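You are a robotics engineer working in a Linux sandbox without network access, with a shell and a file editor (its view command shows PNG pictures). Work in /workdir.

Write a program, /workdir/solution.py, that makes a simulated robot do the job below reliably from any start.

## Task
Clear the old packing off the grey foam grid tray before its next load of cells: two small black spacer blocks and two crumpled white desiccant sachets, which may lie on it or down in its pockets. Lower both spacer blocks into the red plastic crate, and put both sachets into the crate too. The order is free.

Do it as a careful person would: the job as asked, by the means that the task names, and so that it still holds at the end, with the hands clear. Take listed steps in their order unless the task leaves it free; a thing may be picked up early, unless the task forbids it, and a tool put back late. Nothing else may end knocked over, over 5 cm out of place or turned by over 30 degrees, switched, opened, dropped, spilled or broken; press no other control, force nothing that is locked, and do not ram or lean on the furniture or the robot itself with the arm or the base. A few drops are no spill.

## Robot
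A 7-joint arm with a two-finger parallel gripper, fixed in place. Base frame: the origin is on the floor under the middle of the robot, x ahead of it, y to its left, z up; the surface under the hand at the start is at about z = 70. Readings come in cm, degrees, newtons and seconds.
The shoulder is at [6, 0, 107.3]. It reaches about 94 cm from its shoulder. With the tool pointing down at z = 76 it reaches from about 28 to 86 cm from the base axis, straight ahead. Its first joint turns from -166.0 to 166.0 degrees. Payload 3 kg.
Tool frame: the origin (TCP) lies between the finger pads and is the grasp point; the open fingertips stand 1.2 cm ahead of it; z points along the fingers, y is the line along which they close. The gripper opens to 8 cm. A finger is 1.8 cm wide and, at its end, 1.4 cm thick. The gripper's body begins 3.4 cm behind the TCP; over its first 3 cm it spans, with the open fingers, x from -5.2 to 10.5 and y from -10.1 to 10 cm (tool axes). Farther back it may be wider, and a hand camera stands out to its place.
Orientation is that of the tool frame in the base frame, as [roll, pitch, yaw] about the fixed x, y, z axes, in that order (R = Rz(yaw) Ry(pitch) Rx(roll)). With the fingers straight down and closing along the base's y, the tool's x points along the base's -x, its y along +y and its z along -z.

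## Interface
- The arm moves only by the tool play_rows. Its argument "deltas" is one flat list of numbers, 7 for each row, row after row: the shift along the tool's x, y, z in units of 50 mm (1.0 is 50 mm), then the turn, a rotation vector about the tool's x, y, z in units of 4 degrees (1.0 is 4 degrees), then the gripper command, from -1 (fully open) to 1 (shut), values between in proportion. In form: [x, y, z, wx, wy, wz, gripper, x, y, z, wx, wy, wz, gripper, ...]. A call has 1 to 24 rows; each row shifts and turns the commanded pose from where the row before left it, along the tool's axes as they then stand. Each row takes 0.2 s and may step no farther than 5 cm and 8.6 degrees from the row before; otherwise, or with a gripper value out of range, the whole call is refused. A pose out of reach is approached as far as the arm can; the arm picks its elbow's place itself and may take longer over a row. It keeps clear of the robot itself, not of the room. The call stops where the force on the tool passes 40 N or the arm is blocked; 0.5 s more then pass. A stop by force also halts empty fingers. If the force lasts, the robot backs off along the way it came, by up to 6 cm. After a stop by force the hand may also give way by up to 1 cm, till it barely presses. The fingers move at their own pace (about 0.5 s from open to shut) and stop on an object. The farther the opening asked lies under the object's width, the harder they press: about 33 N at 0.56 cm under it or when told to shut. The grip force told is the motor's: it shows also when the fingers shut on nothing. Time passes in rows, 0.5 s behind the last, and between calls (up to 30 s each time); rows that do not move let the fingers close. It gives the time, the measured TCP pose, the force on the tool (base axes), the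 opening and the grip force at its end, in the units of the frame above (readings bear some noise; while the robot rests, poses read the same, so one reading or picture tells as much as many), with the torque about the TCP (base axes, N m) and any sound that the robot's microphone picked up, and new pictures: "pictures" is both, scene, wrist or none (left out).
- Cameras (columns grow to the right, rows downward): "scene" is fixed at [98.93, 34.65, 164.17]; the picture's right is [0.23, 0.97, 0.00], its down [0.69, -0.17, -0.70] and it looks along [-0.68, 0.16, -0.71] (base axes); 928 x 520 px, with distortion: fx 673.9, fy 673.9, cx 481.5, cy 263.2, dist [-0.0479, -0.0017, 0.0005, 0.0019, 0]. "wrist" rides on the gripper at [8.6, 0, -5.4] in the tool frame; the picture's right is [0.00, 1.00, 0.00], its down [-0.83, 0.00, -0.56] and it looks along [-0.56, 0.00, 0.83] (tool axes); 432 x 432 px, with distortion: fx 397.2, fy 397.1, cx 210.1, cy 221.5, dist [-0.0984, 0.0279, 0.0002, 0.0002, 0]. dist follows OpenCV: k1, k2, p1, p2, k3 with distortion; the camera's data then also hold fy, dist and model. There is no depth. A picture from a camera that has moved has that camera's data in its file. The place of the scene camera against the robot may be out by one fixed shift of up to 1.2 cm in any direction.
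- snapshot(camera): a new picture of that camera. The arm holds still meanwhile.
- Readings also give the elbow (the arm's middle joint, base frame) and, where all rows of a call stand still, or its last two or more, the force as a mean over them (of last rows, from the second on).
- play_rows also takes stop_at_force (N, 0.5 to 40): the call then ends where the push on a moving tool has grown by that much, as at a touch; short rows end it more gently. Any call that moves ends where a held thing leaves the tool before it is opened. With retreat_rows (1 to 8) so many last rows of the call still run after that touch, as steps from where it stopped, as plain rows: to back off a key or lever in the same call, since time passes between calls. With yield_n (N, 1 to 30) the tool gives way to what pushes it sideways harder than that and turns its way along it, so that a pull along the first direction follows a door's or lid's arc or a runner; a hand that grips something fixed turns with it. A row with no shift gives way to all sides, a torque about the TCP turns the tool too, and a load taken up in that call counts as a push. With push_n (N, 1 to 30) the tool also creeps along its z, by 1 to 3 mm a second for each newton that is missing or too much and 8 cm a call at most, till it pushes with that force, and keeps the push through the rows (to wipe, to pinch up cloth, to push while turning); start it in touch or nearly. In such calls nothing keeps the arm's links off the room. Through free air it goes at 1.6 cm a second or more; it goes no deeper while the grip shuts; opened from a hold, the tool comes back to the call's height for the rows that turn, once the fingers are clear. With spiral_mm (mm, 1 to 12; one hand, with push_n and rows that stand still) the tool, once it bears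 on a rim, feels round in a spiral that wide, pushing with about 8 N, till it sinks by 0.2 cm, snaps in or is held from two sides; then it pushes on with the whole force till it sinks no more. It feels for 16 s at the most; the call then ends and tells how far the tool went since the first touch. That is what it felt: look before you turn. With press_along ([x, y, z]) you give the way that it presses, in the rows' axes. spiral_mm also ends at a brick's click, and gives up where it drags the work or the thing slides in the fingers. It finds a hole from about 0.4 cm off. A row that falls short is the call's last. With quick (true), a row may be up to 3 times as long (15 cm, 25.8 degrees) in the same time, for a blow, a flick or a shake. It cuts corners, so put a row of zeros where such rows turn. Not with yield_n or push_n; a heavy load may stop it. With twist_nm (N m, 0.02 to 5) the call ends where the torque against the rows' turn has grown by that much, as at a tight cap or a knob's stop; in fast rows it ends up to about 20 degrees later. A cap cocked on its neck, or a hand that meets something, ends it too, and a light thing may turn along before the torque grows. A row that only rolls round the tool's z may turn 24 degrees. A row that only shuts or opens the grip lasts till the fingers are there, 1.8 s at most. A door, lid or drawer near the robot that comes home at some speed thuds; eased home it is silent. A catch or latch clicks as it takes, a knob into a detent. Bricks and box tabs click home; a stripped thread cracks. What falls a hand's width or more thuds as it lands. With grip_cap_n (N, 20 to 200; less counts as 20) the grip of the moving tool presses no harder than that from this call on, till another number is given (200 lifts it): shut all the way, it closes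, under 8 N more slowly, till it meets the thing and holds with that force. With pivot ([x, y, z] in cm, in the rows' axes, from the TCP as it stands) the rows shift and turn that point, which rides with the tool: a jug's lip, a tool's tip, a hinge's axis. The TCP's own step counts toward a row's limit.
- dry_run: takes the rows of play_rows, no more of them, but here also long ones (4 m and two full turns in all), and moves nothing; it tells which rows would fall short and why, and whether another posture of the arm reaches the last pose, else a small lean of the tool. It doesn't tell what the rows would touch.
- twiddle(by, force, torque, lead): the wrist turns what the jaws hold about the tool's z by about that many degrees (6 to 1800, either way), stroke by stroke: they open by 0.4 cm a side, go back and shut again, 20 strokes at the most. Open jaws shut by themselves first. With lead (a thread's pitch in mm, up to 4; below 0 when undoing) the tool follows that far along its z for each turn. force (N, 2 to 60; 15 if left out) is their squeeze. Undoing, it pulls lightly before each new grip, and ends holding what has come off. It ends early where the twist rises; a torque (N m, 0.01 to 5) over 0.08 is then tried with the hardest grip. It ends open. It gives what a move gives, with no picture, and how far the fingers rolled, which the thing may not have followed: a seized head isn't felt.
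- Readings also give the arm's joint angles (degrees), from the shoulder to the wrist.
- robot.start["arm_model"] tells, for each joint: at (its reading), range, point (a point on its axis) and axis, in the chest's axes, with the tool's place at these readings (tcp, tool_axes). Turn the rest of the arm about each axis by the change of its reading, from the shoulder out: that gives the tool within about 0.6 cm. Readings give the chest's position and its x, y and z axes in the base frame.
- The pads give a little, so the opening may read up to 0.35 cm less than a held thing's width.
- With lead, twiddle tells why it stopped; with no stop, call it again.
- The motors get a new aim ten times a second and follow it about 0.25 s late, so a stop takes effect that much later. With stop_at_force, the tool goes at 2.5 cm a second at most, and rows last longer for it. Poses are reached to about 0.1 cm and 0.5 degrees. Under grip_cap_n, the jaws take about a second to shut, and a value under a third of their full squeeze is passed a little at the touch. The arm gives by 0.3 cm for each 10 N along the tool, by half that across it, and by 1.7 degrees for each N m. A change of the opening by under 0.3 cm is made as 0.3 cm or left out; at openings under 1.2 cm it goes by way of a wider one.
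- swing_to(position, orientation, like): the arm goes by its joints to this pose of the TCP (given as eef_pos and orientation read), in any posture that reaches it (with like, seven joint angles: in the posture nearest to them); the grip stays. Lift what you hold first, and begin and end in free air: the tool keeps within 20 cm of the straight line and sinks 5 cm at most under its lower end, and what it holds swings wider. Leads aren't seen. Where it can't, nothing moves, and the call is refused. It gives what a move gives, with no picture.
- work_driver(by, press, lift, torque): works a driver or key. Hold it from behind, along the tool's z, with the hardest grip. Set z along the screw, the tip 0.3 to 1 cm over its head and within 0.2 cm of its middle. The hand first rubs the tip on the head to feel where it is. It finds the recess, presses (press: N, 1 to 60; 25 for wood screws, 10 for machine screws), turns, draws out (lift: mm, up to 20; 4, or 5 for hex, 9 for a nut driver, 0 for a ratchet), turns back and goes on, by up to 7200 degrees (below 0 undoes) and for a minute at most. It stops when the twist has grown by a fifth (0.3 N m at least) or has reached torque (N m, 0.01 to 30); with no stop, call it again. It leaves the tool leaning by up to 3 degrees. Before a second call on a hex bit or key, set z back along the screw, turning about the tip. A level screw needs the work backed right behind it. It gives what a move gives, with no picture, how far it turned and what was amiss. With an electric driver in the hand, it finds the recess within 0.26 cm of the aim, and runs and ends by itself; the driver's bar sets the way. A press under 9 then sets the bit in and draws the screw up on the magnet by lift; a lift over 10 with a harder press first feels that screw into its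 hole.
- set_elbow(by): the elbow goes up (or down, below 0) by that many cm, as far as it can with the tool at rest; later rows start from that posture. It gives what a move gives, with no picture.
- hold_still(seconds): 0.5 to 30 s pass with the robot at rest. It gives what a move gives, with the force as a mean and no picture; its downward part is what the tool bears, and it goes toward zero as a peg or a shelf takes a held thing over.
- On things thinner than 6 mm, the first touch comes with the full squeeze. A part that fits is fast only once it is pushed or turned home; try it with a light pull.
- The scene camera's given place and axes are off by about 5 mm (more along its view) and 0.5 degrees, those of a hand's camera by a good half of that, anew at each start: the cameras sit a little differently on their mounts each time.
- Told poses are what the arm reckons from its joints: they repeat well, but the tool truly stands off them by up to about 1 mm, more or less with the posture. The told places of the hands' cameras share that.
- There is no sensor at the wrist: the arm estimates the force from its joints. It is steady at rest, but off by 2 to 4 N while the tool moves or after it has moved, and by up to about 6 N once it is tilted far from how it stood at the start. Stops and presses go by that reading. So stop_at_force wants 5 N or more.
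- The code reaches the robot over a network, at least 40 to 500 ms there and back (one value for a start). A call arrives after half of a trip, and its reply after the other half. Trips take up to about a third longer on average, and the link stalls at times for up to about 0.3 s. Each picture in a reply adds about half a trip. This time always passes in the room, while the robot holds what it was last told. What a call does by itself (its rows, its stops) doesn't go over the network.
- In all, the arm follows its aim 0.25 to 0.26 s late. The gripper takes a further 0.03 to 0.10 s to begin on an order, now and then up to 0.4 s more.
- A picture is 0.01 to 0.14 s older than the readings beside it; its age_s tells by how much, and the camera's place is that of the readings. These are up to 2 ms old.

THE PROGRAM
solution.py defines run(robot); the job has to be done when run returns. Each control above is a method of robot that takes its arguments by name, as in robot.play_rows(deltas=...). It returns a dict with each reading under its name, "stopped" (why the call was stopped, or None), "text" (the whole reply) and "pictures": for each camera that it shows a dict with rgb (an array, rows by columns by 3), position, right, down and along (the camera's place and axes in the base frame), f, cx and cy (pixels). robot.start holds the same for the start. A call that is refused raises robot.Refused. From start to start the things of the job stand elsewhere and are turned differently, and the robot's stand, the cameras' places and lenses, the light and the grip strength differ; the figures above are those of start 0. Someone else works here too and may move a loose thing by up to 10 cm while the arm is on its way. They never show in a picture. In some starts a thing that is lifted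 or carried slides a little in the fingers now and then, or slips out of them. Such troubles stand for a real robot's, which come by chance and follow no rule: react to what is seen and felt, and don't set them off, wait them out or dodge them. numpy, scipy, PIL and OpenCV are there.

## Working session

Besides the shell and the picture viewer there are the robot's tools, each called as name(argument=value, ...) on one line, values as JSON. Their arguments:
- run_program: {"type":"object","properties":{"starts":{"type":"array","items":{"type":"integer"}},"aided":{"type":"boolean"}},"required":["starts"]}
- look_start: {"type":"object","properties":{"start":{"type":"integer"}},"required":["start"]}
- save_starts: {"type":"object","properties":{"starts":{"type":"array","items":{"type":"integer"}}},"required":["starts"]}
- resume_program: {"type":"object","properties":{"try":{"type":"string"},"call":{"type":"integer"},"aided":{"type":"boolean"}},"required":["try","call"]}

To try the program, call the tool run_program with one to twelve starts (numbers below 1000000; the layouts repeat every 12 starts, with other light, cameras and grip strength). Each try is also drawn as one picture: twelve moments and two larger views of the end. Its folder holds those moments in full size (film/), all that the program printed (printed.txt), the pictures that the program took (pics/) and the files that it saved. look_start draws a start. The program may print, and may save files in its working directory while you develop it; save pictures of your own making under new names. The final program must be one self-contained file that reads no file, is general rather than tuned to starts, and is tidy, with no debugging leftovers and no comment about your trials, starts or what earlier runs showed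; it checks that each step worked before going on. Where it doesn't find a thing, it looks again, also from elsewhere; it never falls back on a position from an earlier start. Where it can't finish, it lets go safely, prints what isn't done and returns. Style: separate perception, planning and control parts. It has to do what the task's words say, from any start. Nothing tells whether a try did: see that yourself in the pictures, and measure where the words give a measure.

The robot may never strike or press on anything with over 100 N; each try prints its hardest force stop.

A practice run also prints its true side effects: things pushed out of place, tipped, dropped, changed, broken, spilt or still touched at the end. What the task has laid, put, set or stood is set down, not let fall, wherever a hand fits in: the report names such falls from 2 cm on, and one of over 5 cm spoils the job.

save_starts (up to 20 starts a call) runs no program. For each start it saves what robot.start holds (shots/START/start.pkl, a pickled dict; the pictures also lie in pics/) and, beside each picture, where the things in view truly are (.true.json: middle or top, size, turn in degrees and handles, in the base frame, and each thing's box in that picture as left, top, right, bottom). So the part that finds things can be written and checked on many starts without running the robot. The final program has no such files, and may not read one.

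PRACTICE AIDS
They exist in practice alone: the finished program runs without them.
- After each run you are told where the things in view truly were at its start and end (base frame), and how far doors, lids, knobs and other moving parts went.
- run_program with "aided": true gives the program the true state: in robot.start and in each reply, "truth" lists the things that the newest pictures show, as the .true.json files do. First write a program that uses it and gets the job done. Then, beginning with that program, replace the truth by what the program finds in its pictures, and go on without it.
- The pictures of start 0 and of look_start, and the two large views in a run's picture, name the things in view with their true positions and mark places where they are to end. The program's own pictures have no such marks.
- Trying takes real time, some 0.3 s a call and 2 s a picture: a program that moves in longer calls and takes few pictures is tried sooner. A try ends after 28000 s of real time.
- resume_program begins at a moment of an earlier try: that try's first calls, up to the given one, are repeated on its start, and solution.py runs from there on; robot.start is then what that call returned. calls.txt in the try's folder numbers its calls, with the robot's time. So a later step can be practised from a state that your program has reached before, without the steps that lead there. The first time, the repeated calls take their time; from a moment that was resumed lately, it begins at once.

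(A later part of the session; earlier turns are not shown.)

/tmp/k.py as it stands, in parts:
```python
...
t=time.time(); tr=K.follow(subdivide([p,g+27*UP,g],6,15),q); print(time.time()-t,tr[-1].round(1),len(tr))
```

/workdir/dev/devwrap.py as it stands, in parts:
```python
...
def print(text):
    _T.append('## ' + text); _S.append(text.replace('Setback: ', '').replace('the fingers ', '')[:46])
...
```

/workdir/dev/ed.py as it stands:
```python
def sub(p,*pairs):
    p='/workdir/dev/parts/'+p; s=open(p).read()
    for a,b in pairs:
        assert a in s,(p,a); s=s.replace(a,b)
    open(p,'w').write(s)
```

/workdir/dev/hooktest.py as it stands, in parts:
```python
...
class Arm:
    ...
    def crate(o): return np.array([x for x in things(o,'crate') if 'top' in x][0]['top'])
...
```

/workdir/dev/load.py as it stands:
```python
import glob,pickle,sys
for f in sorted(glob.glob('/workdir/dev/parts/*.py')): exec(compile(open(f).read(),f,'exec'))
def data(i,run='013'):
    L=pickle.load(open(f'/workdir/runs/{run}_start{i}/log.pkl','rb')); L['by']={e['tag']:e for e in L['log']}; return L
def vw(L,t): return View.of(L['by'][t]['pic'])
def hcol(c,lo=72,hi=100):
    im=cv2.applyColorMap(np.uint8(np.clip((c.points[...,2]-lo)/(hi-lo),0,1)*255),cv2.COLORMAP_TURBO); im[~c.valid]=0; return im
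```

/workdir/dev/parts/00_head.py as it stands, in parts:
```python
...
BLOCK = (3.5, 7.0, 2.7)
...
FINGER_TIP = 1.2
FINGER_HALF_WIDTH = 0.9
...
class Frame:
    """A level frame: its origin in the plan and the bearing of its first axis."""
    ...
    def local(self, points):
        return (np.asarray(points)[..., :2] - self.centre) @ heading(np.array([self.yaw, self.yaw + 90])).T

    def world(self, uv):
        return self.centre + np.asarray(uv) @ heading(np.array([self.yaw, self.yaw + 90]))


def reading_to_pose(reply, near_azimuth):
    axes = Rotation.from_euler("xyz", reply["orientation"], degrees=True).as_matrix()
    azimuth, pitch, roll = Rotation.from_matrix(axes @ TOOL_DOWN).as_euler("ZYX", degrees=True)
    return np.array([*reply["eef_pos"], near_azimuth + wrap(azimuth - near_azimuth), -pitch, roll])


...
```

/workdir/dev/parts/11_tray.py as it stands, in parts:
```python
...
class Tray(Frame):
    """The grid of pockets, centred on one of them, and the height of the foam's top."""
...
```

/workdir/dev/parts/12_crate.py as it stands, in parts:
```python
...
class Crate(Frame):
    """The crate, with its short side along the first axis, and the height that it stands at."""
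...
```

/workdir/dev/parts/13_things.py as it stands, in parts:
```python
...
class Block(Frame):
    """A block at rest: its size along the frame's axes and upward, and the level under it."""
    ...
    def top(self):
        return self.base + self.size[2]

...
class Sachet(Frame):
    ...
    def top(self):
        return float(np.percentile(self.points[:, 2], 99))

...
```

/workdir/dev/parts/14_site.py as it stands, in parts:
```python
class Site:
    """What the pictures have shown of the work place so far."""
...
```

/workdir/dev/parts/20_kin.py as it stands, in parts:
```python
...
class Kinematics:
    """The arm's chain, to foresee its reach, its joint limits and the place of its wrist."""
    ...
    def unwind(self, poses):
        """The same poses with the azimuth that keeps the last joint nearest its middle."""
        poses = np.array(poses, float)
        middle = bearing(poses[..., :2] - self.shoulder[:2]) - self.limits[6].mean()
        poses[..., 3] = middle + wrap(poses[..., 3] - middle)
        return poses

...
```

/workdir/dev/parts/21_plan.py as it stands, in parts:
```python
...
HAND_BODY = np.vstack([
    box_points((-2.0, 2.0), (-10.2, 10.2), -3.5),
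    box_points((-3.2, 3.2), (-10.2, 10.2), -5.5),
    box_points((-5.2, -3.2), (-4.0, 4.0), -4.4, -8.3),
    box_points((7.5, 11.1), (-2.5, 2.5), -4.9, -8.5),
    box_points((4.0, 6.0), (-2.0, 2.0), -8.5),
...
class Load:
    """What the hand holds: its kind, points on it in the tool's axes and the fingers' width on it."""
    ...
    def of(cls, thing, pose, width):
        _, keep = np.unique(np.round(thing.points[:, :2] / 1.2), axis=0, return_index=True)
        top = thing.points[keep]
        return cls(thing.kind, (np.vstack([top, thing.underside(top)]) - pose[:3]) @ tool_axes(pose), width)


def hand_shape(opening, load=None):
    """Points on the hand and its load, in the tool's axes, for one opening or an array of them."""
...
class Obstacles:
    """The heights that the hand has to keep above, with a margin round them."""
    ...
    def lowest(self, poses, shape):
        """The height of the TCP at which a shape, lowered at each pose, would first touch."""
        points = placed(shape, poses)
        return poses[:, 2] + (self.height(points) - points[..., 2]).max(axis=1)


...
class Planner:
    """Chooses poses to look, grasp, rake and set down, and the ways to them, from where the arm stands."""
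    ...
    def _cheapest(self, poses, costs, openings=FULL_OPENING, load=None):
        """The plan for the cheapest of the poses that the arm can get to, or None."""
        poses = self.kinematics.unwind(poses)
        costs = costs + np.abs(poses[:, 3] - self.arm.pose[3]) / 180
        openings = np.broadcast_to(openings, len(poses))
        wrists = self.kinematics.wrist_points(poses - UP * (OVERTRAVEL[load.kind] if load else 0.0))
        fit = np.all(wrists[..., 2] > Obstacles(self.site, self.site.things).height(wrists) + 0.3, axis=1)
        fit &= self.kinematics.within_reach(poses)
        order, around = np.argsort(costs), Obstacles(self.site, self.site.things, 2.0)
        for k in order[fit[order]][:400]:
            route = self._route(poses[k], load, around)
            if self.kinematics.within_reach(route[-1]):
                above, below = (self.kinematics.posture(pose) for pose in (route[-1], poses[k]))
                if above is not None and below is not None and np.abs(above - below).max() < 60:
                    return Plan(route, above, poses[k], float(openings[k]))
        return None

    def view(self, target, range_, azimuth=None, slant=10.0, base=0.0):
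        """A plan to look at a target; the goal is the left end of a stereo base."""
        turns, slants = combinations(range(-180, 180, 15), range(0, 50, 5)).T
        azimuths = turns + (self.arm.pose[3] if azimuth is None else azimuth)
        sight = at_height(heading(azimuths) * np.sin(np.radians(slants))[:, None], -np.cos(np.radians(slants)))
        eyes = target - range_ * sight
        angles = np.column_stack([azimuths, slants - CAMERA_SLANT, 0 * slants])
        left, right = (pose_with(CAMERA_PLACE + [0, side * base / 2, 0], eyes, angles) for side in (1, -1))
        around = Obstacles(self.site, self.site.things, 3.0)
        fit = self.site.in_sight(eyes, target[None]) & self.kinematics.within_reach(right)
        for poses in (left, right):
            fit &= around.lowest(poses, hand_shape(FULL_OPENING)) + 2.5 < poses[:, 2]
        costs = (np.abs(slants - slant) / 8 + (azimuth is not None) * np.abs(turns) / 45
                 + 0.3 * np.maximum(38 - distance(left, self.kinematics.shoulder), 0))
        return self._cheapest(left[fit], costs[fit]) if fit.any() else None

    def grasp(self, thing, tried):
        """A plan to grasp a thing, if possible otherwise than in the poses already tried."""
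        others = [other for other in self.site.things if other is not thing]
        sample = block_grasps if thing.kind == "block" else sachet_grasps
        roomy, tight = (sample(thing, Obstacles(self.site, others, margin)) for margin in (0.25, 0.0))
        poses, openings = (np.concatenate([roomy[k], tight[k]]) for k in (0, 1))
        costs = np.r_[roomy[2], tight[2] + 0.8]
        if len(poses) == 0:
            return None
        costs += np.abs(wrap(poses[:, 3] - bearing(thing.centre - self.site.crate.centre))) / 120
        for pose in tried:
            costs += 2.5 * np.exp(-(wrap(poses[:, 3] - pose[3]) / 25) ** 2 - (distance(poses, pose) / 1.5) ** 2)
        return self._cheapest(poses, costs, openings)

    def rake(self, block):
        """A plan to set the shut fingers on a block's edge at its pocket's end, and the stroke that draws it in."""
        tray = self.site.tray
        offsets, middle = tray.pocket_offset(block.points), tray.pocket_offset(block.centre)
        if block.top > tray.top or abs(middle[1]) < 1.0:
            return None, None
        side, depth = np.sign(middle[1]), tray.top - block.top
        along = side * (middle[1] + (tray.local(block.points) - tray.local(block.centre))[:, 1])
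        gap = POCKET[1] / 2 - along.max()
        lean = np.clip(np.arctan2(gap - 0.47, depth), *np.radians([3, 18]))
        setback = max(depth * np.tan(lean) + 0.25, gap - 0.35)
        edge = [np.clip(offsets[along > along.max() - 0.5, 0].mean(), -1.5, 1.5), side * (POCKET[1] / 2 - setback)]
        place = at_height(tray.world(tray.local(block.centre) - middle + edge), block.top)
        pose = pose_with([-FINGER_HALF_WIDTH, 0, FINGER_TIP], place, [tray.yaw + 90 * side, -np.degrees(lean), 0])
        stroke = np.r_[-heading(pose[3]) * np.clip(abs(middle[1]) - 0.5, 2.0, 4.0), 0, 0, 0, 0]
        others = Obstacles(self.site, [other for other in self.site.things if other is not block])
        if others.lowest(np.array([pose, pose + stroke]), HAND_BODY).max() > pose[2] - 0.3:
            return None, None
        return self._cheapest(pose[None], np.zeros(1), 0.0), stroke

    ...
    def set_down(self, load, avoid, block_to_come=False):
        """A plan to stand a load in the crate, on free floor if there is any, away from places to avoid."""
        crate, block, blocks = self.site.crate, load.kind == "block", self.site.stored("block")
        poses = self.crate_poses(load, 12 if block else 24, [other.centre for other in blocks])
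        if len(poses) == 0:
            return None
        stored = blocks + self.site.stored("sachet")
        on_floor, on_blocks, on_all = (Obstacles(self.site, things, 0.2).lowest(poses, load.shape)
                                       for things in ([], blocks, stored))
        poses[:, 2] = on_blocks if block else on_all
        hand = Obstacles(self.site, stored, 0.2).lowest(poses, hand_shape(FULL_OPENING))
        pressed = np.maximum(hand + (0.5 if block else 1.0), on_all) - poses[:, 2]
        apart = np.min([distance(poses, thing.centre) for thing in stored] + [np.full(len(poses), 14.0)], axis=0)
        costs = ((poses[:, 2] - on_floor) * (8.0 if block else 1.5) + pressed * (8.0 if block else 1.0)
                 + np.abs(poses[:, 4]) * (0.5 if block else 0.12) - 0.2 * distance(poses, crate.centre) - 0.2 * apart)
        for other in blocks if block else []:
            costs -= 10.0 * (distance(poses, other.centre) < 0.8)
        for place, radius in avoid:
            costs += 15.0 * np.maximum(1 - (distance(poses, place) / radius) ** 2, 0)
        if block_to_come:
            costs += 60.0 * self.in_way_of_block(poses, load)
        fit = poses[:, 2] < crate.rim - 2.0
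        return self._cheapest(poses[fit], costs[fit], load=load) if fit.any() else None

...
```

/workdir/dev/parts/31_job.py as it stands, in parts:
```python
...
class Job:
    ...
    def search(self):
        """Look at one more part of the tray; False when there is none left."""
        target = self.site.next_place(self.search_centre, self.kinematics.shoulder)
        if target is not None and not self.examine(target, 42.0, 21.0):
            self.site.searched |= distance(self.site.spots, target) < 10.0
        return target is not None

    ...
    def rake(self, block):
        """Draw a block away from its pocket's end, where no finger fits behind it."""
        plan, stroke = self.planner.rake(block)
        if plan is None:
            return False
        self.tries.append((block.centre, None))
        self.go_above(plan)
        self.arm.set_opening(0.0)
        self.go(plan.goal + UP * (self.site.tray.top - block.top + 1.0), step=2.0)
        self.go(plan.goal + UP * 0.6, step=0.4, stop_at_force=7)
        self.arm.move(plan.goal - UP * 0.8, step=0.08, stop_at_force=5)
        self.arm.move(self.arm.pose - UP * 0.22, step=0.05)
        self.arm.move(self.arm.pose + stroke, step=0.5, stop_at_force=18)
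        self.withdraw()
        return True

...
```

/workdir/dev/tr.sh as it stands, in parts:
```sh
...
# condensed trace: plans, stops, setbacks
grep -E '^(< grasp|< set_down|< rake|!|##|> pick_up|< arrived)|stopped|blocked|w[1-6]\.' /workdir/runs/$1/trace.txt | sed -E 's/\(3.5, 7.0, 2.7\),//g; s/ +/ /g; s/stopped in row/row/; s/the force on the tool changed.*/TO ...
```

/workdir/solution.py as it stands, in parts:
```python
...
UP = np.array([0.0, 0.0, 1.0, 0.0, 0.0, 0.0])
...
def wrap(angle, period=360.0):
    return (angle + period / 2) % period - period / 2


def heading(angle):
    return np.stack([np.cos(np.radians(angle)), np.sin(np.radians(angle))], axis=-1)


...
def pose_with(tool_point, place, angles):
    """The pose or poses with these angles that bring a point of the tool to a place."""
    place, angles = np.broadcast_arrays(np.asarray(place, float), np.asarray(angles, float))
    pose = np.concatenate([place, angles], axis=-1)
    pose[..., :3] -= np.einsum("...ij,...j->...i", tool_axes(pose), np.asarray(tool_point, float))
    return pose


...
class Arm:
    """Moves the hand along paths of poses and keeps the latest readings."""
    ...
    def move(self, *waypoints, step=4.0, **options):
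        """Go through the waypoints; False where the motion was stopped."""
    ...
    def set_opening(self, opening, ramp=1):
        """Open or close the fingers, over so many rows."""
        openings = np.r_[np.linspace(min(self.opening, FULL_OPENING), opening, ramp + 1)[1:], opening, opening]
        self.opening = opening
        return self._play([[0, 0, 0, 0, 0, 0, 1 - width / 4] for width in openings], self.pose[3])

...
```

```bash
cd /workdir; grep -A9 '^< rake = \[Plan' runs/032_start58/trace.txt | grep -vE 'n0 |n3  |^> |^< rake = True' | sed -E 's/ +/ /g; s/stopped in row/row/; s/\{.stop_at_force.: /{/' | cut -c1-150; cat > dev/t34.py <<'E'
import re,glob
for f in sorted(glob.glob('/workdir/runs/0*/trace.txt')):
    if f.split('/')[3][:3]<'022': continue
    L=open(f).read().split('\n')
    for i,l in enumerate(L):
        if l.startswith('< rake = [Plan'):
            lean=re.search(r'Plan\(\[(.*?)\]',l).group(1).split()[4]
            s=[x for x in L[i:i+14] if re.search(r"force': (18|2\d|3\d)",x)]
            if s: print(f.split('/')[3],lean,'JAM '+re.search(r'row \d+',s[0]).group(0) if 'stopped' in s[0] else 'ok',end=' | ')
E
python dev/t34.py
```

```text
< rake = [Plan([ 54.5 12.8 78.2 134.8 -3. 0. ],0.0,z 104.5),[ 2.8 -2.8 0. 0. 0. 0. ]] 
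 111 t214.1 n4 [55.49, 8.83, 104.58] [-165. -24.] w8.01 F[-0.7, -1.7, -0.5] 
 114 t221.6 n12 [54.45, 12.85, 82.28] [135. -3.] w0.0 F[-0.5, -1.2, 1.3] 
 115 t224.2 n9 {7} [54.5, 12.8, 78.89] [135. -3.] w0.0 F[-2.0, -0.4, 3.2] 
 116 t227.0 n19 {5} [54.54, 12.76, 78.32] [135. -3.] w0.0 F[-2.4, -1.4, 2.7] row 11: the force on the tool changed by as much as was ask
 117 t228.9 n5 [54.5, 12.76, 78.25] [135. -3.] w0.0 F[-3.0, -1.0, 5.6] 
 118 t230.4 n9 {18} [55.3, 11.96, 78.31] [135. -2.] w0.0 F[-0.8, 0.0, 1.2] row 4: the force on the tool passed its limit at 40 N (the 
 119 t231.6 n2 [55.22, 11.99, 83.25] [135. -2.] w0.0 F[-1.7, -1.3, 0.9] 
--
< rake = [Plan([ 54.6 12.8 78.2 134.8 -3. 0. ],0.0,z 104.5),[ 2.8 -2.8 0. 0. 0. 0. ]] 
 127 t244.4 n4 [54.44, 9.9, 104.48] [120. -19.] w7.98 F[-1.4, -1.7, -0.3] 
 130 t250.9 n12 [54.71, 12.73, 82.22] [135. -3.] w0.0 F[-0.5, -2.2, 0.4] 
 131 t253.5 n9 {7} [54.57, 12.84, 78.91] [135. -3.] w0.0 F[-1.7, -1.7, 1.8] 
 132 t256.5 n19 {5} [54.54, 12.86, 78.32] [135. -3.] w0.0 F[-2.5, -1.6, 3.4] row 10: the force on the tool changed by as much as was ask
 133 t258.2 n5 [54.54, 12.88, 78.25] [135. -3.] w0.0 F[-3.6, -1.4, 7.1] 
 134 t259.5 n9 {18} [55.02, 12.41, 78.31] [135. -3.] w0.0 F[-2.0, -0.9, 1.9] row 3: the force on the tool passed its limit at 40 N (the 
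 135 t260.6 n2 [55.0, 12.34, 83.18] [135. -3.] w0.0 F[-0.1, -0.8, -0.1] 
--
< rake = [Plan([ 54.6 12.8 78.2 134.8 -3. 0. ],0.0,z 104.5),[ 2.8 -2.8 0. 0. 0. 0. ]] 
 169 t332.0 n4 [58.45, 11.7, 104.58] [-45. -24.] w8.01 F[-2.6, 1.7, 1.4] 
 172 t341.6 n12 [54.58, 12.81, 82.27] [135. -3.] w0.0 F[0.3, -0.4, 0.4] 
 173 t344.1 n9 {7} [54.62, 12.81, 78.9] [135. -3.] w0.0 F[-0.2, -1.5, 0.3] 
 174 t346.9 n19 {5} [54.57, 12.8, 78.31] [135. -3.] w0.0 F[-0.2, -2.0, 1.6] row 10: the force on the tool changed by as much as was ask
 175 t348.6 n5 [54.57, 12.81, 78.25] [135. -3.] w0.0 F[-1.5, -2.4, 5.7] 
 176 t350.9 n9 {18} [56.65, 10.65, 78.32] [135. -3.] w0.0 F[-3.9, -1.9, 5.1] row 8: the force on the tool passed its limit at 40 N (the 
 177 t352.0 n2 [56.59, 10.7, 83.19] [135. -3.] w0.0 F[-1.1, -1.3, -0.7] 
--
< rake = [Plan([ 55.2 12.4 78.4 134.8 -18. 0. ],0.0,z 104.5),[ 2.2 -2.2 0. 0. 0. 0. ]] 
 185 t366.5 n4 [55.99, 12.99, 104.52] [ 45. -24.] w8.01 F[-2.0, -0.3, -0.4] 
 188 t374.6 n12 [55.29, 12.35, 82.46] [135. -18.] w0.0 F[0.6, -3.2, 0.6] 
 189 t377.1 n9 {7} [55.16, 12.45, 78.98] [135. -18.] w0.0 F[0.5, -2.8, 2.3] 
 190 t380.7 n18 {5} [55.1, 12.43, 78.32] [135. -18.] w0.0 F[-0.5, -2.1, 2.3] row 14: the force on the tool changed by as much as was ask
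 191 t382.4 n5 [55.13, 12.42, 78.26] [135. -18.] w0.0 F[-0.9, -2.6, 5.9] 
 192 t384.5 n7 {18} [57.31, 10.33, 78.36] [135. -18.] w0.0 F[-3.4, 0.0, 9.2] 
024_start0 -18. ok | 024_start10 -18. ok | 025_start44 -3. JAM row 5 | 025_start44 -3. JAM row 8 | 025_start45 -17.1 ok | 025_start45 -18. ok | 025_start52 -18. ok | 028_start60 -18. ok | 028_start61 -18. ok | 028_start65 -3. ok | 028_start65 -18. ok | 031_start69 -18. ok | 031_start70 -3. ok | 031_start70 -18. ok | 031_start75 -3. JAM row 4 | 031_start75 -6. ok | 032_start48 -18. ok | 032_start58 -3. JAM row 4 | 032_start58 -3. JAM row 3 | 032_start58 -3. JAM row 8 | 032_start58 -18. ok | 032_start66 -18. ok | 
```

```bash
cd /workdir; cat > dev/mkr2.py <<'E'
import sys,subprocess
subprocess.run('cd /workdir; cat dev/parts/*.py > solution.py',shell=True)
open('/workdir/solution.py','a').write('''

def run(robot):
    a=Arm(robot); a.opening=0.0; last={}
    rd=a._read
    def _read(reply,az): rd(reply,az); last.update(reply)
    a._read=_read
    c=-heading(135.0); S=np.r_[c,0,0,0,0]; p0=a.pose.copy(); p0[3]=135
    a.pose[3]=135+wrap(a.pose[3]-135)
    def F():
        f=np.array(last['contact_force']); return f"{(a.pose-p0)[:2]@c:.2f}/{a.pose[2]:.2f}:{f[:2]@c:.0f},{f[2]:.0f}"+('!' if a.stopped else '')
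    def block():
        a.move(a.pose+UP*9); a.set_opening(8); r=robot.snapshot(camera='wrist'); T=r['truth']; T=T['things'] if isinstance(T,dict) else T
        a.set_opening(0)
        return [(round(float((np.array(t['centre'][:2])-p0[:2])@c),2),t['yaw']) for t in T if 'block' in t['name'] and t['centre'][2]<80]
    def down(lean,setback,press,roll=0):
        e=p0[:3]+np.r_[c*(setback-0.41-0.96),0]; e[2]=77.1
        g=pose_with([-0.9,0,1.2],e,[135,lean,roll])
        a.move(g+UP*4); a.move(g+UP*.6,step=.4); a.move(g-UP*.8,step=.08,stop_at_force=5)
        a.move(a.pose-UP*press,step=.05)
'''+open(sys.argv[1]).read())
E
cat > dev/x1.txt <<'E'
    print(block())
    down(-3,0.41,0.22); o=[F()]
    for k in range(10):
        a.move(a.pose+S*0.25,step=0.125); o.append(F())
    print(' '.join(o),block())
E
python dev/mkr2.py dev/x1.txt
```

```text
(no output)
```

resume_program(try="032_start58", call=130, aided=true)

```text
start 58: the program ran to its end; ended at 285 s after 22 calls; force stops 1, the hardest at 40 N; side effects: none; picture: runs/033_start58/film.png
truly, at the start (base frame, cm): spacer block middle [29.6, 36.0, 75.7], turned 45.0 degrees; spacer block middle [59.1, 6.5, 75.7], turned 45.0 degrees; desiccant sachet middle [43.3, 13.1, 82.2], turned 45.0 degrees; desiccant sachet middle [15.0, 41.1, 82.9], turned 45.0 degrees
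truly, at the end (base frame, cm): spacer block middle [57.7, 40.1, 82.6], turned 44.0 degrees; spacer block middle [57.9, 9.7, 75.7], turned 46.0 degrees; desiccant sachet middle [51.9, 59.3, 85.6], turned -135.0 degrees; desiccant sachet middle [14.9, 41.2, 82.9], turned 45.0 degrees; reject crate middle [57.9, 50.3, 88.6], turned 135.0 degrees
[(2.72, 46.0)]
-0.08/78.22:-1,5 0.08/78.24:-2,4 0.36/78.25:-3,4 0.57/78.27:-2,2 0.83/78.25:-3,5 1.04/78.27:-4,6 1.36/78.25:-3,3 1.56/78.29:-2,4 1.81/78.28:-2,4 2.09/78.29:-2,0 2.31/78.25:-2,7 [(4.41, 46.0)]
```

```bash
cd /workdir; sed -i 's/def _read(reply,az): rd(reply,az); last.update(reply)/def _read(reply,az):\n        rd(reply,az); last.update(reply)\n        if a.stopped and "40 N" in a.stopped: print("STOP",reply["t"],reply["eef_pos"],reply["grip_width"],a.stopped)/' dev/mkr2.py; python dev/mkr2.py dev/x1.txt; python - <<'E'
import pickle
L=pickle.load(open('/workdir/runs/032_start58/log.pkl','rb'))['log']
print(L[133][2]['stopped'])
E
```

```text
stopped in row 3: the force on the tool passed its limit at 40 N (the readings are from after the stop); the commanded pose is now the measured one
```

resume_program(try="032_start58", call=130, aided=true)

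```text
start 58: the program ran to its end; ended at 285 s after 22 calls; force stops 0; side effects: none; picture: runs/034_start58/film.png
truly, at the start (base frame, cm): spacer block middle [29.6, 36.0, 75.7], turned 45.0 degrees; spacer block middle [59.1, 6.5, 75.7], turned 45.0 degrees; desiccant sachet middle [43.3, 13.1, 82.2], turned 45.0 degrees; desiccant sachet middle [15.0, 41.1, 82.9], turned 45.0 degrees
truly, at the end (base frame, cm): spacer block middle [57.7, 40.1, 82.6], turned 44.0 degrees; spacer block middle [57.9, 9.7, 75.7], turned 46.0 degrees; desiccant sachet middle [51.9, 59.3, 85.6], turned -135.0 degrees; desiccant sachet middle [14.9, 41.2, 82.9], turned 45.0 degrees; reject crate middle [57.9, 50.3, 88.6], turned 135.0 degrees
[(2.72, 46.0)]
-0.08/78.22:-1,5 0.08/78.24:-2,4 0.36/78.25:-3,4 0.57/78.27:-2,2 0.83/78.25:-3,5 1.04/78.27:-4,6 1.36/78.25:-3,3 1.56/78.29:-2,4 1.81/78.28:-2,4 2.09/78.29:-2,0 2.31/78.25:-2,7 [(4.41, 46.0)]
```

```bash
cd /workdir; cat > dev/x2.txt <<'E'
    def back():
        g=p0.copy(); g[:2]+=c*11.8; g[3:]=[135,0,0]; g[2]=83
        a.move(g); g[2]=77.6; a.move(g,step=1); a.move(g-S*3.5,step=.5,stop_at_force=6); a.move(a.pose-S*1.6,step=.15,stop_at_force=5); a.move(a.pose+S*.5); a.move(a.pose+UP*6)
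    for step,press in ((0.5,.22),(0.25,.22),(0.12,.22),(0.25,0.1)):
        o=[]
        for k in range(4):
            down(-3,0.41,press); a.move(a.pose+S*4,step=step,stop_at_force=18); o.append(F()); o.append(str(block()[0][0]))
            back()
        print(step,press,' '.join(o),block())
E
sed -i 's/print("STOP",reply\["t"\],reply\["eef_pos"\],reply\["grip_width"\],a.stopped)/pass/' dev/mkr2.py; python dev/mkr2.py dev/x2.txt
```

```text
(no output)
```

resume_program(try="032_start58", call=130, aided=true)

```text
start 58: the program ran to its end; ended at 724 s after 258 calls; force stops 9, the hardest at 40 N; side effects: none; picture: runs/035_start58/film.png
truly, at the start (base frame, cm): spacer block middle [29.6, 36.0, 75.7], turned 45.0 degrees; spacer block middle [59.1, 6.5, 75.7], turned 45.0 degrees; desiccant sachet middle [43.3, 13.1, 82.2], turned 45.0 degrees; desiccant sachet middle [15.0, 41.1, 82.9], turned 45.0 degrees
truly, at the end (base frame, cm): spacer block middle [57.0, 40.8, 82.6], turned 44.0 degrees; spacer block middle [56.8, 11.6, 75.7], turned 45.0 degrees; desiccant sachet middle [51.2, 60.0, 85.6], turned -135.0 degrees; desiccant sachet middle [14.4, 41.7, 82.9], turned 45.0 degrees; reject crate middle [57.2, 51.0, 88.6], turned 135.0 degrees
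0.5 0.22 0.17/78.28:-1,4! 2.86 2.74/78.28:-1,2! 3.56 0.15/78.31:-1,3! 2.29 0.31/78.33:-0,2! 2.43 [(2.29, 45.0)]
0.25 0.22 3.91/78.29:-2,3 4.55 3.84/78.25:-1,2 4.84 3.46/78.31:0,1! 3.63 0.71/78.27:0,1! 2.64 [(2.22, 45.0)]
0.12 0.22 2.70/78.27:1,-0! 4.13 3.97/78.20:-4,6 4.77 3.93/78.22:-1,3 4.62 2.39/78.27:-1,0! 3.85 [(2.22, 45.0)]
0.25 0.1 0.37/78.36:-1,1! 2.29 3.82/78.33:-1,2 2.79 3.78/78.32:-1,1 3.92 3.90/78.33:-1,0 3.14 [(2.29, 45.0)]
```

```bash
cd /workdir; cat > dev/x3.txt <<'E'
    def back():
        g=p0.copy(); g[:2]+=c*11.8; g[3:]=[135,0,0]; g[2]=83
        a.move(g); g[2]=77.6; a.move(g,step=1); a.move(g-S*4.3,step=.4,stop_at_force=8); a.move(a.pose+S*.5); a.move(a.pose+UP*6)
    back(); print(block())
    for lean,roll in ((-9,0),(-16,0),(10,0),(0,0),(-3,8)):
        o=[]
        for k in range(3):
            down(lean,2.0,0.22,roll); p=a.pose.copy(); a.move(a.pose+S*3,step=0.4,stop_at_force=18); o.append(f"{(a.pose-p)[:2]@c:.1f}"+('!' if a.stopped else '')); o.append('->'+str(block()[0][0]))
            back()
        print(lean,roll,' '.join(o),block())
E
python dev/mkr2.py dev/x3.txt
```

```text
(no output)
```

resume_program(try="032_start58", call=130, aided=true)

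```text
start 58: the program ran to its end; ended at 655 s after 239 calls; force stops 3, the hardest at 40 N; side effects: none; picture: runs/036_start58/film.png
truly, at the start (base frame, cm): spacer block middle [29.6, 36.0, 75.7], turned 45.0 degrees; spacer block middle [59.1, 6.5, 75.7], turned 45.0 degrees; desiccant sachet middle [43.3, 13.1, 82.2], turned 45.0 degrees; desiccant sachet middle [15.0, 41.1, 82.9], turned 45.0 degrees
truly, at the end (base frame, cm): spacer block middle [57.1, 40.6, 82.6], turned 44.0 degrees; spacer block middle [57.4, 11.0, 75.7], turned 45.0 degrees; desiccant sachet middle [51.3, 59.8, 85.6], turned -135.0 degrees; desiccant sachet middle [14.4, 41.6, 82.9], turned 45.0 degrees; reject crate middle [57.4, 50.8, 88.6], turned 135.0 degrees
[(2.72, 46.0)]
-9 0 0.7! ->3.21 3.0 ->5.54 3.0 ->4.7 [(3.14, 45.0)]
-16 0 3.1 ->4.62 3.1 ->4.27 3.0 ->3.78 [(3.14, 45.0)]
10 0 0.3! ->3.14 3.0 ->4.06 3.0 ->4.2 [(3.14, 45.0)]
0 0 1.5! ->3.71 3.0 ->4.98 3.0 ->4.2 [(3.07, 45.0)]
-3 8 3.0 ->4.55 2.9 ->4.55 3.0 ->4.27 [(3.14, 45.0)]
```

```bash
cd /workdir; cat > dev/x4.txt <<'E'
    def back():
        g=p0.copy(); g[:2]+=c*11.8-heading(45.)*.9; g[3:]=[135,0,0]; g[2]=83
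        a.move(g); g[2]=77.8; a.move(g,step=1); a.move(g-S*4.3,step=.4,stop_at_force=8); a.move(a.pose+S*.5); a.move(a.pose+UP*6)
    for lean,roll,press,step in ((-3,6,.22,.5),(-3,-6,.22,.5),(-3,6,.35,.5)):
        o=[]
        for k in range(5):
            down(lean,2.0,press,roll); p=a.pose.copy(); a.move(a.pose+S*3,step=step,stop_at_force=18); o.append(f"{(a.pose-p)[:2]@c:.1f}"+('!' if a.stopped else '')); o.append('->'+str(block()[0][0]))
            back()
        print(lean,roll,press,' '.join(o),block())
E
python dev/mkr2.py dev/x4.txt
```

```text
(no output)
```

resume_program(try="032_start58", call=130, aided=true)

```text
start 58: the program ran to its end; ended at 626 s after 222 calls; force stops 0; side effects: none; picture: runs/037_start58/film.png
truly, at the start (base frame, cm): spacer block middle [29.6, 36.0, 75.7], turned 45.0 degrees; spacer block middle [59.1, 6.5, 75.7], turned 45.0 degrees; desiccant sachet middle [43.3, 13.1, 82.2], turned 45.0 degrees; desiccant sachet middle [15.0, 41.1, 82.9], turned 45.0 degrees
truly, at the end (base frame, cm): spacer block middle [57.0, 40.8, 82.6], turned 44.0 degrees; spacer block middle [57.4, 11.0, 75.7], turned 44.0 degrees; desiccant sachet middle [51.2, 59.9, 85.6], turned -135.0 degrees; desiccant sachet middle [14.4, 41.7, 82.9], turned 45.0 degrees
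-3 6 0.22 3.1 ->4.27 3.0 ->4.98 3.1 ->4.77 3.0 ->4.48 3.0 ->4.55 [(3.14, 44.0)]
-3 -6 0.22 3.0 ->4.62 3.0 ->4.13 2.9 ->4.06 3.0 ->4.55 3.0 ->3.85 [(3.0, 44.0)]
-3 6 0.35 3.0 ->5.26 3.0 ->5.54 3.0 ->5.4 3.1 ->5.69 3.0 ->5.12 [(3.14, 44.0)]
```

```bash
cd /workdir; python - <<'E'
exec(open('dev/ed.py').read())
sub('21_plan.py',
('''        """A plan to set the shut fingers on a block's edge at its pocket's end, and the stroke that draws it in."""
''','''        """A plan to set the shut fingers on a block at its pocket's end, and the stroke that draws it in.

        Their slanted tips hook its edge where the gap behind it lets them lean, else one corner bears on its top.
        """
'''),
('''        lean = np.clip(np.arctan2(gap - 0.47, depth), *np.radians([3, 18]))
        setback = max(depth * np.tan(lean) + 0.25, gap - 0.35)
''','''        lean = np.clip(np.degrees(np.arctan2(gap - 0.47, depth)), 3, 18)
        roll = np.clip(15 - lean, 0, 6) * side * np.copysign(1, middle[0])
        setback = max(depth * np.tan(np.radians(lean)) + 0.25, gap - 0.35)
'''),
("pose_with([-FINGER_HALF_WIDTH, 0, FINGER_TIP], place, [tray.yaw + 90 * side, -np.degrees(lean), 0])",
 "pose_with([-FINGER_HALF_WIDTH, -roll / 7, FINGER_TIP], place, [tray.yaw + 90 * side, -lean, roll])"),
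)
sub('31_job.py',("self.arm.move(self.arm.pose - UP * 0.22, step=0.05)","self.arm.move(self.arm.pose - UP * 0.32, step=0.06)"))
E
cat > dev/t35.py <<'E'
exec(open('/workdir/dev/load.py').read())
import json,types
np.set_printoptions(precision=1,suppress=True,linewidth=200)
for i in range(12):
    st=pickle.load(open(f'shots/{i}/start.pkl','rb')); T=json.load(open(f'shots/{i}/pics/000_scene.true.json'))['things']
    B=[t for t in T if 'block' in t['name']]; C=[t for t in T if 'top' in t][0]; yaw=B[0]['yaw']
    site=Site(); site.tray=Tray(np.array(B[0]['centre'][:2]),yaw,80.1); site.crate=Crate(np.array(C['top'][:2]),yaw,80.1)
    K=Kinematics(st); arm=types.SimpleNamespace(pose=reading_to_pose(st,0)); P=Planner(site,K,arm); bad=[]
    for b in B:
        for u in (-1.8,0.1,1.8):
            for v in (-5.4,-4.7,-4.5,-4.3,-3,3,4.3,4.5,4.7,5.4):
                blk=Block(Frame(np.array(b['centre'][:2]),yaw).world([u,v]),yaw,BLOCK,74.4); site.things=[blk]
                p,s=P.rake(blk)
                if p is None: bad.append((u,v))
                elif Obstacles(site,[]).lowest(p.goal[None],hand_shape(0.))[0]>p.goal[2]-.2: bad.append(('hit',u,v))
    print(i,bad,end=';')
E
python dev/t35.py
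```

```text
0 [(-1.8, -5.4)];1 [];2 [];3 [];4 [];5 [];6 [(-1.8, -5.4), (-1.8, -4.7), (-1.8, -4.5), (-1.8, 4.5), (-1.8, 5.4)];7 [];8 [(-1.8, -4.7)];9 [];10 [];11 [(-1.8, -5.4), (-1.8, -4.7), (-1.8, -4.5), (-1.8, 4.5)];
```

```bash
cd /workdir; python - <<'E'
exec(open('dev/ed.py').read())
sub('21_plan.py',
("roll = np.clip(15 - lean, 0, 6) * side * np.copysign(1, middle[0])","rolls = np.clip(15 - lean, 0, 6) * side * np.copysign(1, middle[0]) * np.array([1, -1, 0])"),
('''        pose = pose_with([-FINGER_HALF_WIDTH, -roll / 7, FINGER_TIP], place, [tray.yaw + 90 * side, -lean, roll])
        stroke = np.r_[-heading(pose[3]) * np.clip(abs(middle[1]) - 0.5, 2.0, 4.0), 0, 0, 0, 0]
        others = Obstacles(self.site, [other for other in self.site.things if other is not block])
        if others.lowest(np.array([pose, pose + stroke]), HAND_BODY).max() > pose[2] - 0.3:
            return None, None
        return self._cheapest(pose[None], np.zeros(1), 0.0), stroke
''','''        poses = np.array([pose_with([-FINGER_HALF_WIDTH, -roll / 7, FINGER_TIP], place, [tray.yaw + 90 * side, -lean, roll])
                          for roll in rolls])
        stroke = np.r_[-heading(poses[0, 3]) * np.clip(abs(middle[1]) - 0.5, 2.0, 4.0), 0, 0, 0, 0]
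        others = Obstacles(self.site, [other for other in self.site.things if other is not block])
        fit = np.maximum(*(others.lowest(ends, hand_shape(0.0)) for ends in (poses, poses + stroke))) < poses[:, 2] - 0.3
        return self._cheapest(poses[fit], np.arange(3.0)[fit], 0.0), stroke
'''),
('''        poses = self.kinematics.unwind(poses)
        costs = costs + np.abs''','''        if len(poses) == 0:
            return None
        poses = self.kinematics.unwind(poses)
        costs = costs + np.abs'''),
("self._cheapest(left[fit], costs[fit]) if fit.any() else None","self._cheapest(left[fit], costs[fit])"),
("self._cheapest(poses[fit], costs[fit], load=load) if fit.any() else None","self._cheapest(poses[fit], costs[fit], load=load)"),
('''        if len(poses) == 0:
            return None
        costs += np.abs(wrap(poses[:, 3] - bearing''','''        costs += np.abs(wrap(poses[:, 3] - bearing'''),
)
E
python dev/t35.py
```

```text
0 [];1 [];2 [];3 [];4 [];5 [];6 [];7 [];8 [];9 [];10 [];11 [];
```

```bash
cd /workdir; cat > dev/t36.py <<'E'
import re,glob,numpy as np
n=0; out=[]
for f in sorted(glob.glob('/workdir/runs/0*/trace.txt')):
    r=f.split('/')[3]
    if r[:3]<'022' or 'DROP' in open(f).read(): continue
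    n+=1; L=open(f).read().split('\n'); k=None
    for i,l in enumerate(L):
        m=re.match(r'< measure_crate = None \[\s*(\S+)\s+(\S+?)\s*\] (\S+)',l)
        if m and k is None: c=np.array([float(m.group(1)),float(m.group(2))]); y=np.radians(float(m.group(3))); k=0
        if l.startswith('< set_down = Plan'): k=0; t0=float(re.search(r' t([\d.]+)',[x for x in L[:i] if x.startswith('   ')][-1]).group(1))
        elif l.startswith('   ') and k is not None: k+=1
        if 'slipped' in l and l.startswith('##'):
            j=max(j for j in range(i) if 'left the tool' in L[j]) if any('left the tool' in x for x in L[max(0,i-30):i]) else None
            if j is None: out.append(r[4:]+':?'); continue
            p=np.array(eval(re.search(r'(\[[-\d.]+, [-\d.]+, [\d.]+\])',L[j]).group(1))); d=p[:2]-c
            out.append(f"{l.split()[3][0]}({d@[np.cos(y),np.sin(y)]:.0f},{d@[-np.sin(y),np.cos(y)]:.0f},{p[2]:.0f})t{float(re.search(r' t([0-9.]+)',L[j]).group(1))-t0:.0f}")
print(n,' '.join(out))
E
python dev/t36.py
```

```text
64 b(-30,10,101)t3 b(-30,-31,101)t3 b(7,-7,101)t8 b(-30,10,88)t2 b(-2,-11,101)t6 b(-30,-31,101)t3 b(-31,-32,88)t2 b(-30,10,93)t2 b(-29,-33,92)t2 b(-7,-7,101)t5 s(-4,4,104)t4 b(-30,10,90)t2 b(-30,10,95)t2 s(-11,12,104)t5 b(-31,9,101)t2 b(-31,8,89)t1 b(-31,8,88)t1 b(-5,3,89)t9 b(-2,-12,102)t8 b(-30,-31,95)t2 b(-7,-8,103)t6 b(-7,7,85)t9 b(-7,-7,101)t5 b(-30,-32,90)t1 b(-23,-26,103)t3
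```

```bash
cd /workdir; cat > dev/t37.py <<'E'
exec(open('/workdir/dev/load.py').read())
import json,types
np.set_printoptions(precision=1,suppress=True,linewidth=200)
for i in (0,3,6,11):
    st=pickle.load(open(f'shots/{i}/start.pkl','rb')); T=json.load(open(f'shots/{i}/pics/000_scene.true.json'))['things']
    B=[t for t in T if 'block' in t['name']]; C=[t for t in T if 'top' in t][0]; yaw=B[0]['yaw']
    site=Site(); site.tray=Tray(np.array(B[0]['centre'][:2]),yaw,80.1); c0=Crate(np.array(C['top'][:2]),yaw,80.1)
    K=Kinematics(st); arm=types.SimpleNamespace(pose=reading_to_pose(st,0)); P=Planner(site,K,arm); o=[]
    for sh in (0,2,3,4):
        site.crate=replace(c0,centre=c0.world([sh,0])); r=''
        for u,t in ((-19.7,0),(-18.6,0),(-17.6,0),(-16.6,0),(-15.6,0),(-17.6,30),(-17.6,60),(-17.6,90)):
            blk=Block(c0.world([u,10]),yaw+t,BLOCK,74.4); site.things=[blk]
            g=P.grasp(blk,[]); r+='-' if g is None else 'G'
        site.things=[]; d=P.set_down(Load.of(Block(np.zeros(2),0.,BLOCK,.4-2.7),np.zeros(6),7),[])
        o.append(f"{sh}:{r} {None if d is None else (site.crate.local(d.goal),int(d.goal[4]))}")
    print(i,*o)
E
python dev/t37.py
```

```text
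0 0:-------- (array([-6.8, -6.8]), 0) 2:GGG----G (array([-6.4, -6.8]), -3) 3:GGGG--GG None 4:GGGGG-GG None
3 0:-------- (array([-6.8, -6.8]), 0) 2:GGG----G (array([-6.8, -6.8]), 0) 3:GGGG--GG (array([-6.8, -6.8]), 0) 4:GGGGG-GG (array([-6.4, -6.8]), -3)
6 0:-------- (array([  1.8, -11.8]), 0) 2:GGG----G (array([  1.8, -11.8]), 0) 3:GGGG--GG (array([  1.8, -11.8]), 0) 4:GGGGG-GG (array([  1.8, -11.8]), 0)
11 0:-------- (array([ 6.8, -6.9]), 0) 2:GGG----G (array([ 6.8, -6.9]), 0) 3:GGGG--GG (array([ 6.8, -6.9]), 0) 4:GGGGG-GG (array([ 6.8, -6.9]), 0)
```

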